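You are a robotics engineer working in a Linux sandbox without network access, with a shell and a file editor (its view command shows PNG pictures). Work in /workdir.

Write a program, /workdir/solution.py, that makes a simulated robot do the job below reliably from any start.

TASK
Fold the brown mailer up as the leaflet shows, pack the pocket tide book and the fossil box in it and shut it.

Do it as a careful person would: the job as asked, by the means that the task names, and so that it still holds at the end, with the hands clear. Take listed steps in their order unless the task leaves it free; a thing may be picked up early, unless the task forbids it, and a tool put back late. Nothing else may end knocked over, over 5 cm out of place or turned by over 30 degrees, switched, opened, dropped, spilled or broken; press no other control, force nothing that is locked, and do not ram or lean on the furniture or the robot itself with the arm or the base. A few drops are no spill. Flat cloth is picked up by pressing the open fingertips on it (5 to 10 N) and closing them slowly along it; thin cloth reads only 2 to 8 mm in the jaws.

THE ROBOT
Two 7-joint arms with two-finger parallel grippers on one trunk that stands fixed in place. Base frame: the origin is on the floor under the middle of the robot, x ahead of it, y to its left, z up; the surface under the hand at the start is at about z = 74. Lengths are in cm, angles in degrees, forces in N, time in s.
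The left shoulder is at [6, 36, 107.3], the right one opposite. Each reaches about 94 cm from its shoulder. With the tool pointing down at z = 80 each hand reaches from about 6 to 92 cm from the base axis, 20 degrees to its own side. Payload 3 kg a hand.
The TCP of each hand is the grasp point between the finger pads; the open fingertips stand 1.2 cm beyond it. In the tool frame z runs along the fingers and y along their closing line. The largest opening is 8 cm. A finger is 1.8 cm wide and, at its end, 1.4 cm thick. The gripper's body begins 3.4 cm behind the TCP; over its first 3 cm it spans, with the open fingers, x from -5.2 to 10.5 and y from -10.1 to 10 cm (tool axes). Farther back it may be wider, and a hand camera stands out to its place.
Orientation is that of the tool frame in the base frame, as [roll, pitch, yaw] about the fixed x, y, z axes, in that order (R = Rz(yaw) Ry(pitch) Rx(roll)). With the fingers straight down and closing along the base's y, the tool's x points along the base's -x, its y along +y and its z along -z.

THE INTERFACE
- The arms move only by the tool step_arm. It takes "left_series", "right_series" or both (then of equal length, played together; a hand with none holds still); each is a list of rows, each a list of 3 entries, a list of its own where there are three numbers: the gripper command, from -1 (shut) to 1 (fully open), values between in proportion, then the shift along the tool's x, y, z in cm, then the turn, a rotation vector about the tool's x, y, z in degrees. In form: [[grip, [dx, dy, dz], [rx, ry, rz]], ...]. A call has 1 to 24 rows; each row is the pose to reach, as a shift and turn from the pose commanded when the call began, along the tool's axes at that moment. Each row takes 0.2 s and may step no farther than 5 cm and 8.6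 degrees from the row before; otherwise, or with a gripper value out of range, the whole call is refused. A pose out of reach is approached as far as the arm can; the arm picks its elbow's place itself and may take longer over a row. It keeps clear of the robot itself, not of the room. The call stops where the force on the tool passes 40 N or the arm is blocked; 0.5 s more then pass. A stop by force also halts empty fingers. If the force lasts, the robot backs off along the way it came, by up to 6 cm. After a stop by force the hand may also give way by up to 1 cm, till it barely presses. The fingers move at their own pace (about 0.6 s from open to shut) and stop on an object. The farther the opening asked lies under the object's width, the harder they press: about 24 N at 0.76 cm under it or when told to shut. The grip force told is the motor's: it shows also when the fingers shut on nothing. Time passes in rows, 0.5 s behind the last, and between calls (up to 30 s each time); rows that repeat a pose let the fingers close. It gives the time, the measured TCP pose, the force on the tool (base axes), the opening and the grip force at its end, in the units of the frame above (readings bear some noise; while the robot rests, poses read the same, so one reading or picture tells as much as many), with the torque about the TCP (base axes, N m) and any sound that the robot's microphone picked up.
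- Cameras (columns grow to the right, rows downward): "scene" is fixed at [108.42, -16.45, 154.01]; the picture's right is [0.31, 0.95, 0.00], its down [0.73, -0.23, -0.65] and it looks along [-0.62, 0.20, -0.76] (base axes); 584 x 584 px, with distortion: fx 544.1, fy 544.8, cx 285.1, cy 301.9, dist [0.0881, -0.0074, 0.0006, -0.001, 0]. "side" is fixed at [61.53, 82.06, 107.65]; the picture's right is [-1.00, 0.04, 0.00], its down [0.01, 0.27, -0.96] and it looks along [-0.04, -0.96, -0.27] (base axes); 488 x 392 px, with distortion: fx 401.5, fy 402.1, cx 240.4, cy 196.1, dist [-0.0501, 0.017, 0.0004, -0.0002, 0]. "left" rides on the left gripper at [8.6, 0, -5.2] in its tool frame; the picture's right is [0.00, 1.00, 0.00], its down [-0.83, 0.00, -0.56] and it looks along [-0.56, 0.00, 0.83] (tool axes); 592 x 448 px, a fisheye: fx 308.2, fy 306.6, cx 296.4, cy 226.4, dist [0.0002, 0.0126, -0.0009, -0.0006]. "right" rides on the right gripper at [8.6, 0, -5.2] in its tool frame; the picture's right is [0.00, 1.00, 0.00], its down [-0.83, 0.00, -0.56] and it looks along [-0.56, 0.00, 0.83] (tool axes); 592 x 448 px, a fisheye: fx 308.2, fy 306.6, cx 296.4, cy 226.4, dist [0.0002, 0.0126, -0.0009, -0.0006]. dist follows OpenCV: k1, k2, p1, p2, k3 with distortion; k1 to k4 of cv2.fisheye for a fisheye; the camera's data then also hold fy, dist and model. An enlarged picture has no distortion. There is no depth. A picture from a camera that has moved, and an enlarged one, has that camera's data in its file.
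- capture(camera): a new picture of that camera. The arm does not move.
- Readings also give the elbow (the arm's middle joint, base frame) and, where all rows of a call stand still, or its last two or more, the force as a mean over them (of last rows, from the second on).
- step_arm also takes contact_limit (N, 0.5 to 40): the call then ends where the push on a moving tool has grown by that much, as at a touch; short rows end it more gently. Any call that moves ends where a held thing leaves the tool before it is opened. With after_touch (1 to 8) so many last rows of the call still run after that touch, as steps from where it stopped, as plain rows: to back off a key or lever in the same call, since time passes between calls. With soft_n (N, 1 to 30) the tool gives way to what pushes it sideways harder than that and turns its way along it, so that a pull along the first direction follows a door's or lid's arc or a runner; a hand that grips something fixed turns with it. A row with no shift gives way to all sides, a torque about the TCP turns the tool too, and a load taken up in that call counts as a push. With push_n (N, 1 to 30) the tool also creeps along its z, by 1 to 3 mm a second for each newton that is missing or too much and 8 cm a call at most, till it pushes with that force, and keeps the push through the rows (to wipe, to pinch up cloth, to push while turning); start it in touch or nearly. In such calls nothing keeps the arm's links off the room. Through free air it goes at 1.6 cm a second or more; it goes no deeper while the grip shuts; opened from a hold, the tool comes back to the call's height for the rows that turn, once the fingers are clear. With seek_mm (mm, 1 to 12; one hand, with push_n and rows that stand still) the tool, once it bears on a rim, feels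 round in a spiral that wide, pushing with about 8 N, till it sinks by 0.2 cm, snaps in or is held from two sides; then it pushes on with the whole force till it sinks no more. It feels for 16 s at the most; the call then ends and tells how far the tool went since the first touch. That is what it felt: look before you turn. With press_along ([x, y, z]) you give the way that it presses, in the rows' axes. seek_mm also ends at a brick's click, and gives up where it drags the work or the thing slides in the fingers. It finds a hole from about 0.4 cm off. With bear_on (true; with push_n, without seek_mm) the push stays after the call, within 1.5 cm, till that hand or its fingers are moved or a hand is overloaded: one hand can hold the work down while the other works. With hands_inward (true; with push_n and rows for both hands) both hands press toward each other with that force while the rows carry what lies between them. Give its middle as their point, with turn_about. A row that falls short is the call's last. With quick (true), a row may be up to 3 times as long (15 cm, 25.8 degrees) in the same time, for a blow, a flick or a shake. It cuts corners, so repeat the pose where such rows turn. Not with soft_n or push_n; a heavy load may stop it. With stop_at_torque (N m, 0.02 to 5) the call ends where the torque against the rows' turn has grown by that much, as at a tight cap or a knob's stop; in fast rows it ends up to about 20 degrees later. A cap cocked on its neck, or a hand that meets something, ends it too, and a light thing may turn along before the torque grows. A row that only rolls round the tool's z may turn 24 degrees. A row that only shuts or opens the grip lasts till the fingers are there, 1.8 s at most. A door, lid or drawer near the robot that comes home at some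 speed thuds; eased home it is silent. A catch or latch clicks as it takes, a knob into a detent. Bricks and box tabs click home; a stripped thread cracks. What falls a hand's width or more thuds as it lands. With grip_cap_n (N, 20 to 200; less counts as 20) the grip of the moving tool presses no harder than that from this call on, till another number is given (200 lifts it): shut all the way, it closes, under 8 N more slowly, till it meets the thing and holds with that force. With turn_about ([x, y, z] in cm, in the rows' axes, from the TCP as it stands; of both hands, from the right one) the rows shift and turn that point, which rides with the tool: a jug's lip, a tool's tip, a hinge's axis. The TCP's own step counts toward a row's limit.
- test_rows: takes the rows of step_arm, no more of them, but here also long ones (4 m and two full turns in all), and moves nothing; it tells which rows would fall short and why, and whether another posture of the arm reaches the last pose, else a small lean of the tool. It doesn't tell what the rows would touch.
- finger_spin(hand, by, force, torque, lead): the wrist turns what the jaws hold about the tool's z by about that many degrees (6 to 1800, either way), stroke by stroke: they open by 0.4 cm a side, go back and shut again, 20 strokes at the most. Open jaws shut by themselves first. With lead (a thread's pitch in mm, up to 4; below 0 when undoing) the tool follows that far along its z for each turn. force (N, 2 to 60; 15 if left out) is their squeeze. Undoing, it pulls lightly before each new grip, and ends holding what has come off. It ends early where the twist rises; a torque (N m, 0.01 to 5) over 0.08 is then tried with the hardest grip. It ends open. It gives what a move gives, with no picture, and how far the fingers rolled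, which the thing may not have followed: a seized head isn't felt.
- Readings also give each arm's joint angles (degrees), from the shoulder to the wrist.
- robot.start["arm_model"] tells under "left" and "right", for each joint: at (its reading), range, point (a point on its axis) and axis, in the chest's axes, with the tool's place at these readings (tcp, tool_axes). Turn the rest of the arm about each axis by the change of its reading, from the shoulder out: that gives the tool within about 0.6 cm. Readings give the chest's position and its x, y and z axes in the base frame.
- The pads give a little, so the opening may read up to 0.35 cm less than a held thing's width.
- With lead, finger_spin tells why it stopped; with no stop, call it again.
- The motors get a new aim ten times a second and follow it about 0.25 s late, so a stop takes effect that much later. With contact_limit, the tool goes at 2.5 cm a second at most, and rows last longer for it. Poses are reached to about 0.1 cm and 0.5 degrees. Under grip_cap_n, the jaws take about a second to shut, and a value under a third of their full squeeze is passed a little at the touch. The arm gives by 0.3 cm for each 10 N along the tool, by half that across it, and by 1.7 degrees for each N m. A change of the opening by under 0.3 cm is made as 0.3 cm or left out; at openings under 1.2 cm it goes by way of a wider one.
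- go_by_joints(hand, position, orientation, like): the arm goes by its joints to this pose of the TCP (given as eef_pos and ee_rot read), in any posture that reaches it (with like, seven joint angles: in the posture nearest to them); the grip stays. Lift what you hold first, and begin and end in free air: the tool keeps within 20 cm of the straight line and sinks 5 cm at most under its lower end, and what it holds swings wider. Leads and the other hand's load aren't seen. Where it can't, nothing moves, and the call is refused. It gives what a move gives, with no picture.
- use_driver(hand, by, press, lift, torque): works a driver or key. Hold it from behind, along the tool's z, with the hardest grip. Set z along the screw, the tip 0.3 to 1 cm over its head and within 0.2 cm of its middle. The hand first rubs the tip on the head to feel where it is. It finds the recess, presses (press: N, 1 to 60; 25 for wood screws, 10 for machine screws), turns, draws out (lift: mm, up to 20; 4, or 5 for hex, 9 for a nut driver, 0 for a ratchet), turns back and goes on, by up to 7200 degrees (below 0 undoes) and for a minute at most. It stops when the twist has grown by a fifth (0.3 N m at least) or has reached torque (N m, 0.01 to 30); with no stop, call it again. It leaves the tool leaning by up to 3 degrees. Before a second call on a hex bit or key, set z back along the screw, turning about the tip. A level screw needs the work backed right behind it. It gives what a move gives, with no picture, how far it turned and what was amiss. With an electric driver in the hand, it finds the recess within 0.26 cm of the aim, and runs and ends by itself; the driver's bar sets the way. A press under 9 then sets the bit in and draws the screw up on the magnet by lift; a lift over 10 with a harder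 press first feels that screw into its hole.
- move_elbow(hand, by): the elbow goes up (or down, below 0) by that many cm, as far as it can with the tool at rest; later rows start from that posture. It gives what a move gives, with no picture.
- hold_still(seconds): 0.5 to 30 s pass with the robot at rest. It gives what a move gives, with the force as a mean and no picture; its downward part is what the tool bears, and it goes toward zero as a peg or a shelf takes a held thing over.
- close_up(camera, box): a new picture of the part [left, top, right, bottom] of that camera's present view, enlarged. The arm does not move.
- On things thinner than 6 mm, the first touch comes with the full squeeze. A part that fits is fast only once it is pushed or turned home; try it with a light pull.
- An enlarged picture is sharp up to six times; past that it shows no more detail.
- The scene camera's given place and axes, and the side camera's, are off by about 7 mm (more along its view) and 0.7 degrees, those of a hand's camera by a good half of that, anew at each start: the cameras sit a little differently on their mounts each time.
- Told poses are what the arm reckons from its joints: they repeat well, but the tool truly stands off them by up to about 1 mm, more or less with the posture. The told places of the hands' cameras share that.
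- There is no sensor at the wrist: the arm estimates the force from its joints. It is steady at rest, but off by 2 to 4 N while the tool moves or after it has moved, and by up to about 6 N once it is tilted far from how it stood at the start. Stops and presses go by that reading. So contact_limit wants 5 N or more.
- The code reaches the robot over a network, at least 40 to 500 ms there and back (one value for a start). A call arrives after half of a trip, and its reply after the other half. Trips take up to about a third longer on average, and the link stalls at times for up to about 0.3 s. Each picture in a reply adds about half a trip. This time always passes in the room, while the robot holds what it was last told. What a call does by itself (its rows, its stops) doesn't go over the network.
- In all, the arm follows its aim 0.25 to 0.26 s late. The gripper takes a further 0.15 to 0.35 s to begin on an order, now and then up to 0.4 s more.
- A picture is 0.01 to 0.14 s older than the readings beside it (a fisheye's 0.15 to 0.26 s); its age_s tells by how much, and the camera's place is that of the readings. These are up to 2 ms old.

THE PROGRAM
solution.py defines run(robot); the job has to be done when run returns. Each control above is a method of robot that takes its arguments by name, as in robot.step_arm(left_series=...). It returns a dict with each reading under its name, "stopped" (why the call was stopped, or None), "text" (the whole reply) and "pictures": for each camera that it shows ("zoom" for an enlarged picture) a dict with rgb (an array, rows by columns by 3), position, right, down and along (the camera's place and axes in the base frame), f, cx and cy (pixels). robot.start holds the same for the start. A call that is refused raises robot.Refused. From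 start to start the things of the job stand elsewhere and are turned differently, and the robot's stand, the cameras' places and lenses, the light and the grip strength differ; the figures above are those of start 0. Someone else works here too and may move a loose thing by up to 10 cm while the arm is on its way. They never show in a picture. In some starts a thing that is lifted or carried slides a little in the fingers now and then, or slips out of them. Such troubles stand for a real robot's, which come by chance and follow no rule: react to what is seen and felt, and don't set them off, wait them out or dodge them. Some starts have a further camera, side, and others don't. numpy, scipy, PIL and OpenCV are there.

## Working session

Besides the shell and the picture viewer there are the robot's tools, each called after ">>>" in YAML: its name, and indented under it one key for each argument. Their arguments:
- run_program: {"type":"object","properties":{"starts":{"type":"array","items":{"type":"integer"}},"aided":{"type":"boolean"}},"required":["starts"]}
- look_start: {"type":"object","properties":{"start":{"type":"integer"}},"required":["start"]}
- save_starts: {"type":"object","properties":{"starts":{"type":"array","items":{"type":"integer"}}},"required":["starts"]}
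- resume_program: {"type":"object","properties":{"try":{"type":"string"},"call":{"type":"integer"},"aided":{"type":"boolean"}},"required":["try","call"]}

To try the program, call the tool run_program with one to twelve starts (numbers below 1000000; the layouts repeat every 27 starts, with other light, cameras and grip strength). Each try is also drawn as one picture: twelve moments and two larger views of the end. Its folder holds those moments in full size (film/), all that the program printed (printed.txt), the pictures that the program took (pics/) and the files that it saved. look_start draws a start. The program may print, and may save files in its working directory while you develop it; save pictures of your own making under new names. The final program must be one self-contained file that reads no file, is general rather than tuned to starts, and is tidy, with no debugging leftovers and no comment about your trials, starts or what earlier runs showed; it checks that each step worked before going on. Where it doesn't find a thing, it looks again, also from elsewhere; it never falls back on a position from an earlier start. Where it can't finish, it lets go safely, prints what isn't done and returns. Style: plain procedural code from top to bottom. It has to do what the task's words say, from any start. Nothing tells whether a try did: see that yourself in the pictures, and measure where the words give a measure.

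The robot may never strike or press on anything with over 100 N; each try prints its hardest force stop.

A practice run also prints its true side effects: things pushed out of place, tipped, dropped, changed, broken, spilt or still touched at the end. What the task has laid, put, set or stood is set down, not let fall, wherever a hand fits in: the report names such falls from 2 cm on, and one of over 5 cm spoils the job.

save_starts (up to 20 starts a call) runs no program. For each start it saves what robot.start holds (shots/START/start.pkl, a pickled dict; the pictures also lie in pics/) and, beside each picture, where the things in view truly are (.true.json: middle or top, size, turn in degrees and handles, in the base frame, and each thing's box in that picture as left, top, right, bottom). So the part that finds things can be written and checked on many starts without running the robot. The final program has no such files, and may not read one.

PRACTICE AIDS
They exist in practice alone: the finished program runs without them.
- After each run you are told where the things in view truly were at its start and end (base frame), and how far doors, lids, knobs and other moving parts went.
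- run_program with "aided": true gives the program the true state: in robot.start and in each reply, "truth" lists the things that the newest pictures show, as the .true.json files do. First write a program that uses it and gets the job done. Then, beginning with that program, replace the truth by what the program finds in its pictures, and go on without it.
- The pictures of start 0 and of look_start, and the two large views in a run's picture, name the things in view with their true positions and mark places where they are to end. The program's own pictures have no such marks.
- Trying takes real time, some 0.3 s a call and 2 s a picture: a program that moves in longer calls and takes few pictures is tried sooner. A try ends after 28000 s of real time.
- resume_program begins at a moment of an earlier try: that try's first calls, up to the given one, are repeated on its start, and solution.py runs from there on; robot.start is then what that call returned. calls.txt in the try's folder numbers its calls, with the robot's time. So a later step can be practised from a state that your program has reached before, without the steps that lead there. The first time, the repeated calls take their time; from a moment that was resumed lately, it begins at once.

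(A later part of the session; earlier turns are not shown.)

View /workdir/tmp/m.png

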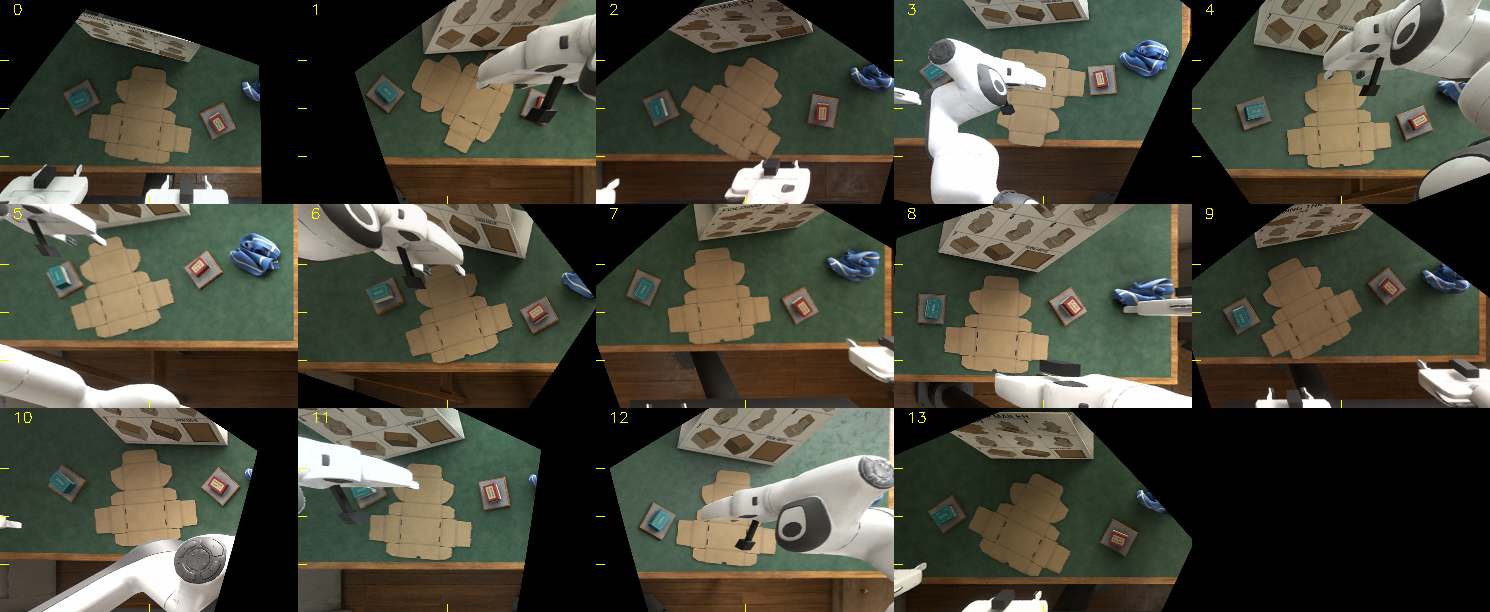

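```bash
cd /workdir; ls; ls dev rep; wc -l dev/*.py; cat dev/lib2.py
```

```text
__pycache__
dev
flt.sh
mk.sh
mont.py
pics
pr.sh
rep
runs
shots
solution.py
start0
tmp
dev:
cam.py
e1.py
e10.py
e11.py
e12.py
e13.py
e14.py
e15.py
e16.py
e2.py
e3.py
e4.py
e5.py
e6.py
e7.py
e8.py
e9.py
lib0.py
lib1.py
lib2.py
sB.py
sE.py
sG.py
t.py

rep:
arms.py
go.py
sim.py
t0.py
   14 dev/cam.py
   22 dev/e1.py
   34 dev/e10.py
   30 dev/e11.py
   11 dev/e12.py
   23 dev/e13.py
   23 dev/e14.py
   24 dev/e15.py
   14 dev/e16.py
   18 dev/e2.py
   21 dev/e3.py
   15 dev/e4.py
   26 dev/e5.py
   20 dev/e6.py
   20 dev/e7.py
   24 dev/e8.py
   19 dev/e9.py
  202 dev/lib0.py
  139 dev/lib1.py
  180 dev/lib2.py
   88 dev/sB.py
   61 dev/sE.py
   52 dev/sG.py
    6 dev/t.py
 1086 total
import numpy as np, cv2, pickle
from PIL import Image
from scipy.spatial.transform import Rotation as Rot
np.set_printoptions(precision=2, suppress=True, linewidth=160)
HANDS=('left','right'); SIGN={'left':-1,'right':1}; OTHER={'left':'right','right':'left'}
ZZ=np.array([0,0,1.]); HALF=0.13
class S: pass
S.cmd={}; S.gap={}; S.last=None; S.truth={}; S.npic=0; S.ang={}
def print(*a):
    with open('log.txt','a') as f: f.write(' '.join(str(x) for x in a)+'\n')
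def sd(a): return np.sin(np.radians(a))
def cd(a): return np.cos(np.radians(a))
def turn(axis,a): return Rot.from_rotvec(np.asarray(axis,float)*a,degrees=True).as_matrix()
def rect(a,b,c,d): return [(a,c),(b,c),(b,d),(a,d)]
PANELS={'floor':(None,(0,0),(0,0),0,rect(-8.8,8.8,-5.65,5.65)),
 'front wall':('floor',(0,-5.65),(0,-1),5.7,rect(-8.4,8.4,-11.35,-5.65)),
 'back wall':('floor',(0,5.65),(0,1),5.85,rect(-8.4,8.4,5.65,11.5)),
 'lid':('back wall',(0,11.5),(0,1),10.85,rect(-7.6,7.6,11.5,22.35)),
 'tuck flap':('lid',(0,22.35),(0,1),5.1,rect(-7.1,7.1,22.35,27.45))}
for n,s in SIGN.items():
    PANELS[n+' outer wall']=('floor',(s*8.8,0),(s,0),5.85,None)
    PANELS[n+' wall top']=(n+' outer wall',(s*14.65,0),(s,0),0.7,None)
    PANELS[n+' inner wall']=(n+' wall top',(s*15.35,0),(s,0),5.65,None)
    PANELS[n+' front ear']=('front wall',(s*8.4,0),(s,0),5.1,None)
    PANELS[n+' back ear']=('back wall',(s*8.4,0),(s,0),5.1,None)
    PANELS[n+' lid wing']=('lid',(s*7.55,0),(s,0),5.05,None)
def panel_frame(name,ang):
    parent,c,out=PANELS[name][:3]
    if parent is None: return np.eye(3),np.zeros(3)
    R,t=panel_frame(parent,ang); c=np.array([*c,HALF]); Q=turn((out[1],-out[0],0),ang.get(name,0.))
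    return R@Q,t+R@(c-Q@c)
def pose_of(r,h): return np.array(r[h+'_eef_pos'],float), Rot.from_euler('xyz',r[h+'_ee_rot'],degrees=True).as_matrix()
def note(r):
    for t in r.get('truth') or []:
        S.truth[t['name']]=t
        if 'now' in t: S.ang[t['name'].replace('brown mailer ','')]=t['now']
    return r
def init(robot):
    S.robot=robot; S.last=note(robot.start)
    if 'left_eef_pos' not in S.last: S.last=robot.hold_still(seconds=0.5)
    for h in HANDS: S.cmd[h]=pose_of(S.last,h); S.gap[h]=min(8,S.last[h+'_finger_gap'])
def setframe():
    t=S.truth['brown mailer']; S.M=turn(ZZ,t['yaw']); S.C=np.array([t['centre'][0],t['centre'][1],74.0])
def loc(p): return S.M.T@(np.asarray(p,float)-S.C)
def tool(h,az,out=0,back=0):
    """camera azimuth (0 outward, -90 front, 90 back), lean outward and toward the lid"""
    s=SIGN[h]; x=np.array([s*cd(az),sd(az),0]); R=np.stack([x,np.cross(-ZZ,x),-ZZ],1)
    return turn((-back,s*out,0),1)@R
def at(p,R,gap,off=(0,0,1.2)): return np.asarray(p,float)-R@np.array(off,float),R,gap
def now(h): p,R=S.cmd[h]; return loc(p),S.M.T@R,S.gap[h]
def real(h): p,R=pose_of(S.last,h); return loc(p),S.M.T@R,S.last[h+'_finger_gap']
def lag(h): return real(h)[0]-now(h)[0]
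def moved(q,d,gap=None): return q[0]+np.asarray(d,float),q[1],q[2] if gap is None else gap
def line(a,b,step=4.5,rot=8.0):
    rv=Rot.from_matrix(a[1].T@b[1]).as_rotvec(degrees=True)
    n=max(1,int(np.ceil(max(np.linalg.norm(b[0]-a[0])/step,np.linalg.norm(rv)/rot))))
    return [(a[0]+(b[0]-a[0])*t,a[1]@turn(rv,t),b[2]) for t in np.arange(1,n+1)/n]
def route(h,*stops):
    """stops: pose or (pose, step)"""
    rows=[now(h)]
    for q in stops:
        q,step=q if len(q)==2 else (q,4.5)
        rows+=line(rows[-1],q,step)
    return rows[1:]
def play(paths,**kw):
    paths={h:[q for a,b in zip([now(h)]+list(v),v) for q in line(a,b,4.8,8.4)] for h,v in paths.items()}
    n=max(len(v) for v in paths.values())
    for h,v in paths.items():
        z=[q[0][2]+lowest(*q[1:]) for q in [now(h)]+v]
        for a,b in zip(z,z[1:]): assert b>-1.3 and (b>0.15 or a-b<0.3), f'{h} into desk {a} {b}'
    paths={h:[(S.C+S.M@p,S.M@R,g) for p,R,g in list(v)+[v[-1]]*(n-len(v))] for h,v in paths.items()}
    m=int(np.ceil(n/np.ceil(n/24))); i=0
    while i<n:
        a={}
        for h,v in paths.items():
            p0,R0=S.cmd[h]
            a[h+'_series']=[[float(np.clip(g/4-1,-1,1)),(R0.T@(p-p0)).tolist(),Rot.from_matrix(R0.T@R).as_rotvec(degrees=True).tolist()] for p,R,g in v[i:i+m]]
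        r=S.last=note(S.robot.step_arm(**a,**kw))
        for h,v in paths.items():
            p,R,S.gap[h]=v[i:i+m][-1]; S.cmd[h]=(p,R)
        for h in HANDS:
            if r['stopped'] or h+' hand out of reach' in r['text']: S.cmd[h]=pose_of(r,h)
        with open('state.pkl','ab') as f: pickle.dump(dict(clock=r['clock'],pos={h:r[h+'_eef_pos'] for h in HANDS},cmd=S.cmd,gap=S.gap,ang=S.ang),f)
        extra=[l for l in r['text'].split('\n') if not l.startswith(('left_','right_','clock','chest','left joints','right joints','stops so far'))]
        if extra: print('  !!',*extra)
        if any(w in r['text'] for w in('click','sound','thud','microphone')): print('  SOUND',[l for l in r['text'].split('\n') if any(w in l for w in('click','sound','thud','microphone'))],[k for k in r if not k.startswith(('left','right'))])
        if r['stopped'] and 'left the tool' in r['text']:
            i+=int(r['text'].split('stopped in row ')[1].split()[0]); r['stopped']=None; continue
        if r['stopped']: break
        i+=m
    return r
def go(h,*stops,**kw): return play({h:route(h,*stops)},**kw)
def rep(tag,hands='lr'):
    print(f'{tag} t={S.last["clock"]:.0f}',*[f'| {h[0]} lag{lag(h).round(2)} F{(S.M.T@S.last[h+"_wrist_force"]).round(0)} g{S.last[h+"_finger_gap"]}' for h in HANDS if h[0] in hands])
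SHORT={'left':'L','right':'R','front':'f','back':'b','outer':'o','inner':'i','ear':'E','flap':'','wing':'W'}
def sname(n): return ''.join(SHORT.get(w,w) for w in n.replace('brown mailer ','').replace(' wall','').replace('lid wing','wing').split())
def look(tag,*cams,frame=False,need=()):
    tr={}
    for cam in cams or ['scene']:
        r=note(S.robot.capture(camera=cam)); p=r['pictures'][cam]
        Image.fromarray(p['rgb']).save(f'p{S.npic:02d}_{tag}.png'); S.npic+=1
        tr.update({t['name']:t for t in r.get('truth') or []})
        if type(S.robot).__module__=='sim': break
    for n in need:
        if 'brown mailer '+n not in tr:
            c,out,L=PANELS[n][1:4]; m=np.array([*c,0.])+np.array([*out,0])*L/2
            if c[1]==0 and ('ear' in n or 'wing' in n): m[1]={'f':-8.4,'b':8.4,'l':17}[n.split()[1][0]]
            Q,t=panel_frame(n,S.ang); d=S.C+S.M@(t+Q@m)-p['position']; x,y=[p[k]+p['f']*(d@p[a])/(d@p['along']) for k,a in(('cx','right'),('cy','down'))]
            r=note(S.robot.close_up(camera=cam,box=[int(x-25),int(y-25),int(x+25),int(y+25)])); tr.update({t['name']:t for t in r.get('truth') or []})
    tr=list(tr.values())
    s=' '.join(f"{sname(t['name'])}={t['now']:.0f}" for t in sorted(tr,key=lambda t:t['name']) if 'now' in t and abs(t['now'])>1.5)
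    for t in tr:
        if t['name']=='brown mailer':
            s=f"M{loc(t['centre'])} y{t['yaw']} t{t['tilt']} "+s
            if frame: setframe()
    if frame: s+=' ?'+','.join(sname(n) for n in need if 'brown mailer '+n not in [t['name'] for t in tr])
    print(f'  [{S.npic-1} {tag}]',s)
def finger_points(gap,sides=(-1,1)):
    return np.array([(a*np.interp(k,[0,3.3],[0.9,1.05]),s*(gap/2+b*np.interp(k,[0,3.3],[1.4,2.6])),1.2-k) for s in sides for a in(-1,1) for b in(0,1) for k in np.linspace(0,4.6,47)])
def against(panel,ang,point,normal,R,gap,overlap,sides):
    """tool pose whose finger lies on the back of a panel and reaches `overlap` past its edge at `point`"""
    Q,t=panel_frame(panel,ang); n=np.array([*normal,0.]); side=np.cross(ZZ,n)
    P=finger_points(gap,sides)@(Q.T@R).T; tips=P[::47]; r=P@n
    shift=-overlap-(tips@n).min(); P=P[r+shift<=0]; top=P[:,2].max()
    touch=np.average(P@side,weights=np.exp((P[:,2]-top)/0.3))
    return t+Q@(np.array([*point,0.])+n*shift-side*touch-ZZ*top),R,gap
def sweep(h,hinge,keys,a0,a1,normal,panel=None,sides=(-1,1),ang=None,step=5):
    """keys: rows of angle, u, v, overlap, gap, az, out, back"""
    K=np.array(keys,float); rows=[]
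    for a in np.linspace(a0,a1,int(np.ceil(abs(a1-a0)/step))+1):
        u,v,o,g,*e=[np.interp(a,K[:,0],k) for k in K[:,1:].T]
        for o in np.linspace(o,0,20):
            q=against(panel or hinge,{**(ang or {}),hinge:a},(u,v),normal,tool(h,*e),g,o,sides)
            if q[0][2]+lowest(*q[1:])>0.2: break
        rows+=line(rows[-1],q) if rows else [q]
    return rows
def finger(h,az,toward):
    """which finger of a hand at this azimuth stands toward the given direction"""
    return (int(np.sign(tool(h,az)[:2,1]@toward)),)
def lowest(R,gap): return (finger_points(gap)@R.T)[:,2].min()
def stand(p,R,gap):
    """pose with the middle of the lowest fingertip corners at p"""
    P=finger_points(gap)@R.T; return np.asarray(p,float)-P[P[:,2]<P[:,2].min()+0.02].mean(0),R,gap
def press(h,p,R,gap=8,force=19,high=4):
    q=stand(p,R,gap); go(h,moved(q,ZZ*high),(moved(q,ZZ*0.4),1.3),(moved(q,-ZZ*force/28),0.12)); rep('press',h[0])
def lift(h,dz=8,gap=None): go(h,moved(now(h),ZZ*dz,gap))
def pry(h,c,out,r,R,top,pre=0.45,give=0.4,gap=5,watch=None,stages=(),creep=0.15):
    O=np.array([*out,0.]); side=np.sign(R[:,1]@O); off=np.array([0,side*gap/2,1.2]); P=lambda p: at(p,R,gap,off)
    p=np.array([*c,0.])+O*(r+0.7)
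    go(h,P(p+ZZ*3),(P(p+ZZ*0.45),1.3),(P(p+ZZ*0.45),1.3),(P(p-ZZ*0.11),0.09))
    tip=lambda: real(h)[0]+real(h)[1]@off
    z=tip()[2]-0.03; rep(f'desk z={z:.2f}',h[0])
    go(h,P(p+ZZ*z),(P(p-O*1.0+ZZ*z),0.14))
    rep(f'edge {tip()}')
    c=tip()-O*(r+give-0.1); c[2]=HALF
    Q=lambda a,pr: P(c+(O*cd(a)+ZZ*sd(a))*(r-pr)+(ZZ*cd(a)-O*sd(a))*(z-HALF))
    n=int(max(top/4,np.radians(top)*r/0.8)); rows=route(h,(Q(0,pre),0.2))+[Q(0,pre)]
    for i,a in enumerate(np.linspace(0,top,n+1)[1:]):
        rows.append(Q(a,pre+creep*min(1,(i+1)/5)))
        if i in stages: play({h:rows}); rows=[]; rep(f'a{a:.0f}'); watch()
    play({h:rows})
    bear=lag(h)@(O*cd(top)+ZZ*sd(top)); rep(f'pried bear={bear:.2f}')
    if watch: watch()
    play({h:[Q(top,x) for x in (pre/2,-give/2,-0.8,-1.4)]})
    return bear>pre/3

def project(pic,P):
    d=np.atleast_2d(P)-np.array(pic['position']); x,y,z=[d@np.array(pic[k]) for k in('right','down','along')]
    k=pic.get('dist'); fy=pic.get('fy',pic['f'])
    if k is not None and len(k)==4:
        r=np.hypot(x,y)+1e-9; t=np.arctan2(r,z); s=t*(1+k[0]*t**2+k[1]*t**4+k[2]*t**6+k[3]*t**8)/r; a,b=x*s,y*s
    else:
        a,b=x/z,y/z
        if k is not None: r=a*a+b*b; s=1+k[0]*r+k[1]*r*r+k[4]*r**3; a,b=a*s+2*k[2]*a*b+k[3]*(r+2*a*a),b*s+k[2]*(r+2*b*b)+2*k[3]*a*b
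    return np.stack([pic['cx']+pic['f']*a,pic['cy']+fy*b],-1)
def zoom(tag,cam,p,w=50):
    pic=S.robot.capture(camera=cam)['pictures'][cam]; x,y=project(pic,S.C+S.M@np.array(p,float))[0]; H,W=pic['rgb'].shape[:2]
    x=np.clip(x,w,W-w-1); y=np.clip(y,w,H-w-1)
    z=S.robot.close_up(camera=cam,box=[int(x-w),int(y-w),int(x+w),int(y+w)])['pictures']['zoom']
    Image.fromarray(z['rgb']).save(f'p{S.npic:02d}_{tag}.png'); pickle.dump(z,open(f'z{S.npic:02d}.pkl','wb')); S.npic+=1
```

```bash
cd /workdir; cat dev/sB.py
```

```text
def seq(h,sw,*s,cam='scene'):
    for a,b in zip(s,s[1:]):
        r=play({h:sw(a,b)+sw(b,b)}); rep(f'a{b}'); look(f'a{b}',cam)
        if r['stopped']: return
def park(h,v=0,z=16): return at((SIGN[h]*22,v,z),tool(h,0,15),8)
def clear(*hands,up=6):
    play({h:route(h,(moved(now(h),ZZ*up),2),park(h)) for h in hands})
def see(tag,*need):
    look(tag,'scene',frame=True,need=need)
    if S.truth['brown mailer']['tilt']>1: S.C=S.C-S.M@np.array([0,5.65*(1-cd(S.truth['brown mailer']['tilt'])),0])
FRONT=[(15,-4,-11.35,0.9,8,0,0,-28),(25,-4,-11.35,1.0,8,0,0,-28),(60,-4,-11.35,1.4,6,0,0,-20),(100,-4,-11.35,1.4,4,0,0,-10),(160,-4,-11.35,1.4,4,0,0,0)]
def raise_front():
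    h='left'; o='right'; w=lambda: look('w',h)
    go(h,at((-8,-11,10),tool(h,0,0,-2.5),8))
    press(o,(4,12,0.26),tool(o,0,24),force=22)
    pry(h,(-3,5.65),(0,-1),17,tool(h,0,0,-2.5),48,pre=0.35,give=0.35,gap=8); w()
    if S.ang['back wall']<4: return
    look('f',h,frame=True); b=S.ang['back wall']
    S.C=S.C-S.M@np.array([0,5.65*(1-cd(b)),0])
    sw=lambda a,b: sweep(h,'front wall',FRONT,a,b,(0,-1),sides=finger(h,0,(0,-1)))
    D=17*cd(b)-11.3-17*sd(b)*sd(28)/cd(28)-0.1; a0=np.clip(np.degrees(np.arccos(D*cd(28)/5.7))-28,20,35)
    q=sw(a0,a0)[0]; print('a0',a0,'low',q[0][2]+lowest(*q[1:]))
    go(h,moved(q,(0,-2.5,5)),(moved(q,(0,-2.5,0)),1.5),(q,0.6)); w()
    lift(o,3); press(o,(4.5,5.7,0.26),tool(o,0,24),force=24,high=3); w()
    seq(h,sw,a0,98,40,cam=h)
    go(h,moved(now(h),(0,-1,0)))
    clear(h,o); see('B1')
BACK=[(5,-7.1,24,1.6,8,-70,40,0),(45,-7.1,24,2.0,8,-50,40,0),(100,-7.1,24,2.2,8,-20,40,0)]
def raise_back():
    h='left'; o='right'
    press(o,(9.5,-3,0.26),tool(o,-90,0,0),force=22,high=8); look('h','scene',frame=True,need=['back wall']); a0=S.ang['back wall']
    sw=lambda a,b: sweep(h,'back wall',BACK,a,b,(-1,0),panel='tuck flap',sides=finger(h,-45,(-1,0)))
    q=sw(a0-1,a0-1)[0]; print('low',q[0][2]+lowest(*q[1:]))
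    go(h,moved(q,(-3,0,7)),(moved(q,(-3,0,0)),1.5),(q,0.6)); look('u')
    seq(h,sw,a0-1,45,95,45)
    go(h,moved(now(h),(-4,0,0))); clear(h,o); see('C1','front wall','back wall')
OVERF=[(40,4,-11.35,1.0,6,0,0,-15),(60,4,-11.35,1.0,6,0,0,-15),(110,4,-11.35,2.6,4,0,0,0),(130,4,-11.35,1.8,4,0,0,0),(160,4,-11.35,1.5,4,0,0,0)]
def hold_flap(o): press(o,(SIGN[o]*16.5,0,0.26),tool(o,0,20),force=28,high=8)
def settle(h,q,n=3):
    """bring the real tool, not just its aim, to q"""
    for i in range(n):
        d=q[0]-real(h)[0]; go(h,(moved(now(h),d*min(1.2,0.5/max(np.linalg.norm(d),1e-6))),0.15))
    rep(f'settled {(q[0]-real(h)[0]).round(2)}')
def over_front(top=149):
    h='left'; a0=S.ang['front wall']
    sw=lambda a,b: sweep(h,'front wall',OVERF,a,b,(0,-1),sides=finger(h,0,(0,-1)))
    q=sw(a0,a0)[0]
    go(h,moved(q,(0,-2,8)),(moved(q,(0,-2,0)),1.5),(q,0.6))
    seq(h,sw,a0,top); settle(h,now(h)); S.robot.hold_still(seconds=10); look('p',need=['front wall']); seq(h,sw,top,75)
    go(h,moved(now(h),(0,-1,0))); clear(h); see('B2','front wall','back wall')
OVERB=[(40,-2,27.45,2,3,90,10,0),(100,-2,27.45,2,3,90,10,10),(106,0,27.45,2,3,90,5,25),(114,2,27.45,12,3,90,0,20),(135,2,27.45,17.5,3,90,0,15),(160,2,27.45,18,3,90,0,0)]
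def over_back(top=149):
    h='left'; a0=S.ang['back wall']
    sw=lambda a,b: sweep(h,'back wall',OVERB,a,b,(0,1),panel='tuck flap',step=4)
    q=sw(a0,a0)[0]
    go(h,moved(now(h),(0,0,14)),moved(q,(-14,2,6)),moved(q,(0,2,6)),(moved(q,(0,2,0)),1.5),(q,0.6))
    seq(h,sw,a0,top); settle(h,now(h)); S.robot.hold_still(seconds=10); look('p',need=['back wall','lid']); play({h:sw(top,114)})
    q=now(h); go(h,moved(q,(0,4,0)),moved(q,(0,12,4)),moved(q,(-22,12,4))); clear(h,up=0); see('C2','front wall','back wall','lid')
NUDGE=[(40,3,-11.35,1.5,0.5,0,0,-15),(100,3,-11.35,1.5,0.5,0,0,-5)]
def nudge_front(h):
    a0=S.ang['front wall']; sw=lambda a,b: sweep(h,'front wall',NUDGE,a,b,(0,-1),sides=finger(h,0,(0,-1)))
    q=sw(a0,a0)[0]; go(h,moved(q,(0,-2,8)),(moved(q,(0,-2,0)),1.5),(q,0.6))
    seq(h,sw,a0,93,78); go(h,moved(now(h),(0,-1,0))); clear(h)
def nudge_back():
    h='left'; a0=S.ang['back wall']; sw=lambda a,b: sweep(h,'back wall',OVERB,a,b,(0,1),panel='tuck flap',step=4)
    q=sw(a0,a0)[0]; go(h,moved(now(h),(0,0,14)),moved(q,(-14,2,6)),moved(q,(0,2,6)),(moved(q,(0,2,0)),1.5),(q,0.6))
    seq(h,sw,a0,96,82); q=now(h); go(h,(moved(q,(0,1,6)),2),moved(q,(-22,1,6))); clear(h,up=0)
def ear(h,end,top=175):
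    s=SIGN[h]; name=f'{h} {end} ear'; a0=S.ang.get(name,0); ang={w:S.ang[w] for w in('front wall','back wall')}
    if end=='front':
        keys=[(-25,s*12.4,-11,3.2,5,-170,0,-10),(0,s*12.4,-11,3.2,4.5,-160,0,-10),(80,s*12.6,-11,3.2,2,-90,0,-5),(180,s*12.6,-11,3.2,2,-90,0,0)]; sides=finger(h,-160,(0,-1)); n=(0,-1); way=(0,-1.3,0); off=(0,0,7)
    else:
        keys=[(0,s*13.7,11,2.9,7.5,12,31,0),(20,s*13.0,11,2.9,6,5,31,0),(60,s*12.6,11,2.7,3.5,-45,16,-14),(105,s*12.6,11,2.4,3,-90,0,-8),(180,s*12.6,11,2.4,3,-90,0,-8)]; sides=finger(h,0,(0,1)); n=(0,1); way=(0,1.0,0); off=(s*6,0,3)
    sw=lambda a,b: sweep(h,name,keys,a,b,n,sides=sides,ang=ang,step=7)
    q=sw(a0,a0)[0]; pre=moved(q,way)
    go(h,moved(pre,off),(pre,1.5),(q,0.6))
    seq(h,sw,a0,45,90,135,top,80)
    go(h,moved(now(h),(s*0.7,0,0)),(moved(now(h),(s*0.7,0,7)),2)); see(end+' ear',name,'front wall','back wall')
def ears(h):
    ear(h,'back'); go(h,park(h,-4)); ear(h,'front'); go(h,park(h,-4))
def upright(h,end,force=14):
    """press an ear's top edge down: its wall comes upright"""
    s=SIGN[h]; t=-1 if end=='front' else 1; name=f'{h} {end} ear'; w=end+' wall'; R=tool(h,-90,0,-8 if t>0 else 0)
    def edge(a):
        Q,c=panel_frame(name,{**S.ang,w:a}); return at(c+Q@np.array([s*11.0,t*11.15,HALF])+[0,-t*0.3,0],R,0)
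    a0=S.ang[w]; q=edge(a0); e=edge(91)
    go(h,moved(q,(0,0,4)),(moved(q,(0,0,0.8)),1.5),(q,0.4),(e,0.25),(moved(e,-ZZ*force/26),0.15)); rep('upright',h[0]); look('ur','scene',need=[w])
    go(h,(moved(e,(0,0,5)),1.5)); see('upright',w)
```

```bash
cd /workdir; cat dev/sE.py dev/sG.py dev/t.py; cat mk.sh pr.sh flt.sh; cat dev/cam.py
```

```text
def resume(robot,*need):
    init(robot); S.ang={}
    import glob
    for f in sorted(glob.glob('/workdir/runs/*/state.pkl'))[::-1]:
        with open(f,'rb') as g:
            L=[]
            try:
                while 1: L.append(pickle.load(g))
            except Exception: pass
        L=[x for x in L if x['clock']<=S.last['clock']+0.7 and all(np.linalg.norm(np.array(x['pos'][h])-S.last[h+'_eef_pos'])<0.15 for h in HANDS)]
        if L: x=L[-1]; S.cmd,S.gap,S.ang=x['cmd'],x['gap'],x['ang']; print('state from',f,x['clock']); break
    else:
        for h in HANDS:
            F=np.array(S.last[h+'_wrist_force'])
            if F[2]>8: S.cmd[h]=(S.cmd[h][0]-ZZ*F[2]/26,S.cmd[h][1])
    r=note(robot.capture(camera='scene')); setframe(); see('r',*need)
def hold_wall(o,u=5.2,lean=32,force=16):
    s=SIGN[o]; a=S.ang['front wall']; R=tool(o,0,lean); z=4.3
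    q=at((s*u,-5.65-z*cd(a)/sd(a),z),R,3.0); p=(q[0]*[1,0,1]+[0,-5.65-z*cd(86)/sd(86),0],R,0)
    go(o,moved(q,(s*4,0,7)),(moved(q,(s*1.5,0,2.5)),2.5),(q,1.2),moved(q,(0,0,0),0),moved(q,(0,0,0),0))
    go(o,(p,0.3),(moved(p,-ZZ*force/30),0.15)); rep('held',o[0])
def let_wall(o):
    s=SIGN[o]; q=real(o); q=(q[0],now(o)[1],0)
    go(o,(q,0.3),moved(q,(0,0,0),3),moved(q,(0,0,0),3),(moved(q,(s*3,0,5),3),2)); go(o,park(o))
def raise_side(h,pivot,v=-0.4):
    o=OTHER[h]; s=SIGN[h]; q0=now(o); dz=lag(o)[2]; top=np.degrees(4.3/(21+pivot)); c=np.array([-s*pivot,0,0])
    def tipped(t): Q=turn((0,-s,0),top*t); return c+Q@(q0[0]-c)+ZZ*dz*min(1,t*4),Q@q0[1],0
    def P(u,z,lean,g): return at((s*u,v,z),tool(h,-90,lean),g,(0,finger(h,-90,(s,0))[0]*g/2,1.2))
    def E(a,over): return P(8.8+12.2*cd(a)-over*sd(30),0.13+12.2*sd(a)-over*cd(30),30,5)
    A=np.linspace(0,1,8); q=P(20.1,1.5,30,5); go(h,moved(q,(s*3.5,0,6)),(moved(q,(s*3.5,0,0)),1.5))
    play({o:[tipped(t) for t in A]}); rep('tilt'); look('t','scene',need=[h+' inner wall']); print(S.truth[f'brown mailer {h} inner wall'].get('handles'))
    go(h,(q,0.6))
    play({o:[tipped(1-t) for t in A],h:[E(19+8*t,2.5-0.4*t) for t in A]}); rep('down'); look('d')
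    play({h:[E(a,np.interp(a,[27,60],[2.1,1.6])) for a in np.linspace(27,60,8)]+[P(8.93+10.4*cd(a),10.4*sd(a)+0.13,min(30,92-a),5) for a in np.linspace(62,94,7)]}); rep('90'); look('u')
    go(h,(moved(now(h),(s*2,0,3.5)),1),(moved(now(h),(s*8,0,3.5)),2)); see('free',h+' outer wall',h+' wall top',h+' inner wall')
def roll_side(h,v=-0.4,G=4):
    s=SIGN[h]; inner=finger(h,-90,(-s,0))[0]; R=tool(h,-90); a0=S.ang[h+' outer wall']
    T=lambda u,z,g: at((s*(u+g/2),v,z),R,g)
    B=lambda a: at((s*(8.8+9.9*cd(a)),v,9.9*sd(a)),tool(h,-90,np.interp(a,[60,100],[25,0])),G,(0,inner*(G/2+1.4),1.2))
    q=B(a0-3); go(h,moved(q,(s*2.5,0,5)),(moved(q,(s*2.5,0,0)),1.5),(q,0.8))
    play({h:[B(a) for a in np.linspace(a0,104,12)]}); rep('up'); look('u')
    for k in ([(7.0,9.2,G),(6.3,8.3,G),(5.9,7.3,G)],[(5.7,6.4,G),(5.7,5.6,G)],[(5.7,5.1,G),(5.7,4.5,G)],[(5.7,4.0,G),(5.7,3.4,G)],[(5.7,2.8,3.5),(5.7,2.2,3.5),(5.7,1.8,3.5)],[(6.2,1.8,3.0)]*2,[(6.7,1.9,2.4)]*2,[(7.2,2.0,1.8)]*2,[(7.7,2.1,1.2)]*2,[(8.4,2.1,0)]*6):
        r=play({h:[T(*x) for x in k]}); rep(f'{k[-1]}'); look('over')
        if r['stopped']: return
    go(h,moved(now(h),(0,0,0),3),moved(now(h),(0,0,0),3),(moved(now(h),(0,0,7),3),2)); look('rolled',h)
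def seat(h,v=-0.5,force=22):
    s=SIGN[h]; R=tool(h,-90,0,-8); q=at((s*8.3,v,6.3),R,0)
    go(h,moved(q,(0,0,4)),(moved(q,(0,0,0.5)),1.5),(q,0.3))
    for d in (0.3,0.6,0.9,1.2):
        r=go(h,(moved(q,-ZZ*d),0.15)); rep(f'seat {d}',h[0]); look('seat',OTHER[h])
    print(r['text'],list(r))
    go(h,(moved(q,(0,0,4)),1.5)); see('seated')
def seat(h,v=-0.4):
    s=SIGN[h]; R=tool(h,-90); T=lambda z,g: at((s*8.42,v,z),R,g)
    go(h,T(9,3),(T(2.3,3),1.3),T(2.3,0),T(2.3,0),T(2.3,0),T(2.3,0)); rep('pinch',h[0]); look('seat',OTHER[h])
    for z in (2.0,1.7,1.4,1.1,0.8):
        r=go(h,(T(z,0),0.15)); rep(f'seat {z}',h[0]); look('seat',OTHER[h])
        if r['stopped'] or S.ang[h+' wall top']>85: break
    print(r['text'],list(r))
    go(h,moved(now(h),(0,0,0),3),moved(now(h),(0,0,0),3),(T(9,3),1.5)); see('seated')
def hold_side(o,v=-3.6,force=8):
    s=SIGN[o]; R=tool(o,-90,0,-18); T=lambda z,g: at((s*8.45,v-(z-4)*0.33,z),R,g)
    go(o,moved(T(8,3),(s*3,-2,3)),T(8,3),(T(4,3),1.3),T(4,0),T(4,0),T(4,0),(moved(T(4,0),-ZZ*force/26),0.15)); rep('held',o[0])
def let_side(o):
    s=SIGN[o]; q=real(o); q=(q[0],now(o)[1],0)
    go(o,(q,0.3),moved(q,(0,0,0),3),moved(q,(0,0,0),3),(moved(q,(0,-1.7,5),3),2),moved(q,(s*8,-4,8),3)); go(o,park(o,-4))
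def wing(h,top=166):
    s=SIGN[h]; name=h+' lid wing'; ang={k:S.ang.get(k,0) for k in('back wall','lid')}; a0=S.ang.get(name,0)
    keys=[(a,s*12.58,16.7,o,g,0,75,0) for a,o,g in((0,1.3,6),(60,1.3,6),(90,1.5,5),(105,1.3,4.2),(120,1.3,3.7),(140,1.3,2.85),(160,1.3,1.75),(175,1.3,0.8))]
    sw=lambda a,b: sweep(h,name,keys,a,b,(s,0),sides=finger(h,0,(0,-1)),ang=ang,step=7)
    q=sw(a0,a0)[0]; go(h,moved(q,(s*6,1.5,2)),(moved(q,(0,1.5,0)),1.5),(q,0.6))
    seq(h,sw,a0,top,85,cam='scene'); go(h,(moved(now(h),(s*3,0,0)),1.5),moved(now(h),(s*8,0,2))); go(h,park(h,-4)); see('wing',name,'lid')
def crease_tuck(h,top=38,u=2):
    s=SIGN[h]; ang={k:S.ang.get(k,0) for k in('back wall','lid')}
    def P(b,d,g):
        Q,t=panel_frame('tuck flap',{**ang,'tuck flap':b}); return at(t+Q@np.array([s*u,22.35+d,HALF]),Q@turn((1,0,0),-90)@tool(h,0),g)
    go(h,moved(P(0,8,4),(s*12,0,0)),P(0,8,4),(P(0,2.2,4),1.5),P(0,2.2,0),P(0,2.2,0),P(0,2.2,0)); rep('pinch'); look('pinch')
    play({h:[P(b,2.2,0) for b in np.linspace(0,top,12)]}); rep('creased'); look('creased')
    play({h:[P(b,2.2,0) for b in np.linspace(top,18,4)]}); go(h,P(18,2.2,4),P(18,2.2,4),(P(18,7,4),2)); see('free','tuck flap','lid')
def shut(h,u=0,peak=112,d=3.9,force=20):
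    s=SIGN[h]; B=finger(h,0,(0,-1))[0]; w0=S.ang['back wall']
    def pt(panel,th,b,d,z=0,w=90):
        Q,t=panel_frame(panel,{'back wall':w,'lid':th,'tuck flap':b}); return t+Q@np.array([u,d,z])
    def chord(th,b,w): return at(pt('tuck flap',th,b,27.45,HALF,w)+ZZ*HALF,tool(h,0),7,(0,B*(3.5+np.interp(b,[20,75],[0.7,1.1])),1.2))
    def V(th,b,loose=0):
        p=pt('tuck flap',th,b,22.35+d); e=pt('lid',th,b,22.35-d)-p; g=np.linalg.norm(e)
        return at(p,tool(h,0,0,np.degrees(np.arctan2(-e[2],e[1]))),g+loose,(0,B*(g+loose)/2,1.2))
    def A(th,lean,g): return at(pt('lid',th,0,22.35-d),tool(h,0,0,lean),g,(0,-B*g/2,1.2))
    def do(tag,rows):
        r=play({h:rows}); rep(tag,h[0]); look(tag); assert not r['stopped']
    th0,b0=S.ang.get('lid',0),S.ang['tuck flap']; q=chord(th0,b0,w0)
    go(h,moved(q,(0,0,4)),(moved(q,(0,0,0.6)),1.2),(q,0.3))
    do('chord',[chord(th0+(8-th0)*t,b0+(84-b0)*t,w0+(90-w0)*t) for t in np.linspace(0,1,18)])
    do('V',[V(10+2*t,90+(peak-90)*t,1.5*(1-t)) for t in np.linspace(0,1,8)])
    do('V40',[V(a,peak) for a in np.linspace(12,40,10)])
    do('V62',[V(a,peak) for a in np.linspace(40,62,8)])
    do('V69',[V(a,peak) for a in np.linspace(62,69,4)])
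    lean=-(69+peak/2-90); g=now(h)[2]
    do('open',[A(69+3*t,lean,g+2*t) for t in np.linspace(0,1,6)])
    do('down',[A(72+18*t,lean*(1-t),g+2+(6-g)*t) for t in np.linspace(0,1,12)])
    q=now(h); do('pressed',route(h,(moved(q,-ZZ*force/26),0.15))); S.robot.hold_still(seconds=10)
    go(h,(moved(q,ZZ*5),0.6)); go(h,park(h,-4)); see('shut','lid')

def pack(h,name,width,u,zrel):
    s=SIGN[h]; t=S.truth[name]; p=loc(t['centre']); yaw=t['yaw']-np.degrees(np.arctan2(S.M[1,0],S.M[0,0]))
    long=yaw if t['size'][0]>t['size'][1] else yaw+90
    az=(long if s>0 else 180-long); az=(az+135)%180-135; R=tool(h,az); P=lambda z,g: at((p[0],p[1],z),R,g)
    go(h,P(12,8),(P(4,8),2.5),(P(1.5,8),1),P(1.5,0),P(1.5,0),P(1.5,0)); rep('grip',h[0])
    R=tool(h,-90); Q=lambda z,g,du=0: at((s*(u-du),0,z),R,g)
    go(h,(P(5,0),2),at((s*26,-2,5),R,0),at((s*16,-2,8.5),R,0),(moved(Q(8.5,0),(0,-2,0)),3),Q(8.5,0)); rep('over',h[0]); go(h,(Q(zrel+0.6,0),1)); rep('low',h[0]); look('low'); assert np.linalg.norm(loc(S.truth['brown mailer']['centre']))<1; r=go(h,(Q(zrel-0.5,0),0.2),contact_limit=6); rep(f'touch {real(h)[0]}',h[0])
    z=real(h)[0][2]-1.2+0.1; go(h,Q(z,0),Q(z,width+0.7,0.3),Q(z,width+0.7,0.3),(Q(z+2,width+0.7,0.5),0.7),(Q(9,width+0.7,0.5),2),moved(Q(9,width+0.7),(0,-3,0))); look('packed',h); print(loc(S.truth[name]['centre']),S.truth[name]['yaw'],S.truth[name]['tilt'])
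    go(h,moved(now(h),(s*19,-1,6))); go(h,park(h,-4)); see('p')
def lid():
    hold_side('right'); look('h','right',frame=True); wing('left'); let_side('right'); see('x'); hold_side('left'); look('h','left',frame=True); wing('right')
    crease_tuck('right'); let_side('left'); see('y','tuck flap','lid','back wall'); shut('right')
def run(robot):
    resume(robot); S.ang['back wall']=89; pack('left','pocket tide book',5.2,2.7,1.7); pack('right','fossil box',4.8,2.9,2.0)
    lid(); robot.hold_still(seconds=20); look('end','left','right','scene')
#!/bin/bash
cd /workdir; cat "${@/#/dev/}" > solution.py; python3 -m py_compile solution.py
#!/bin/bash
cd /workdir; d=$(ls -d runs/* | sort -t/ -k2 -n | tail -1); echo $d; cat $d/log.txt | cut -c1-${1:-330}
sed -E -e 's/(LbE|LfE|RbE|RfE|Lo|Ro|Li|Ri|Ltop|Rtop)=(8[0-9]|9[0-9]) ?//g' | cut -c1-${1:-170}
import numpy as np, cv2, pickle
def project(pic, P):
    P=np.asarray(P,float); d=P-np.asarray(pic['position'])
    x,y,z=d@np.asarray(pic['right']),d@np.asarray(pic['down']),d@np.asarray(pic['along'])
    k=pic.get('dist'); fy=pic.get('fy',pic['f'])
    if pic.get('model')=='fisheye':
        r=np.hypot(x,y)+1e-9; t=np.arctan2(r,z)
        s=t*(1+k[0]*t**2+k[1]*t**4+k[2]*t**6+k[3]*t**8)/r; a,b=x*s,y*s
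    else:
        z=np.maximum(z,1e-3); a,b=x/z,y/z
        if k is not None:
            r2=a*a+b*b; s=1+k[0]*r2+k[1]*r2**2+k[4]*r2**3
            a,b=a*s+2*k[2]*a*b+k[3]*(r2+2*a*a), b*s+k[2]*(r2+2*b*b)+2*k[3]*a*b
    return np.stack([pic['f']*a+pic['cx'],fy*b+pic['cy']],-1)
```

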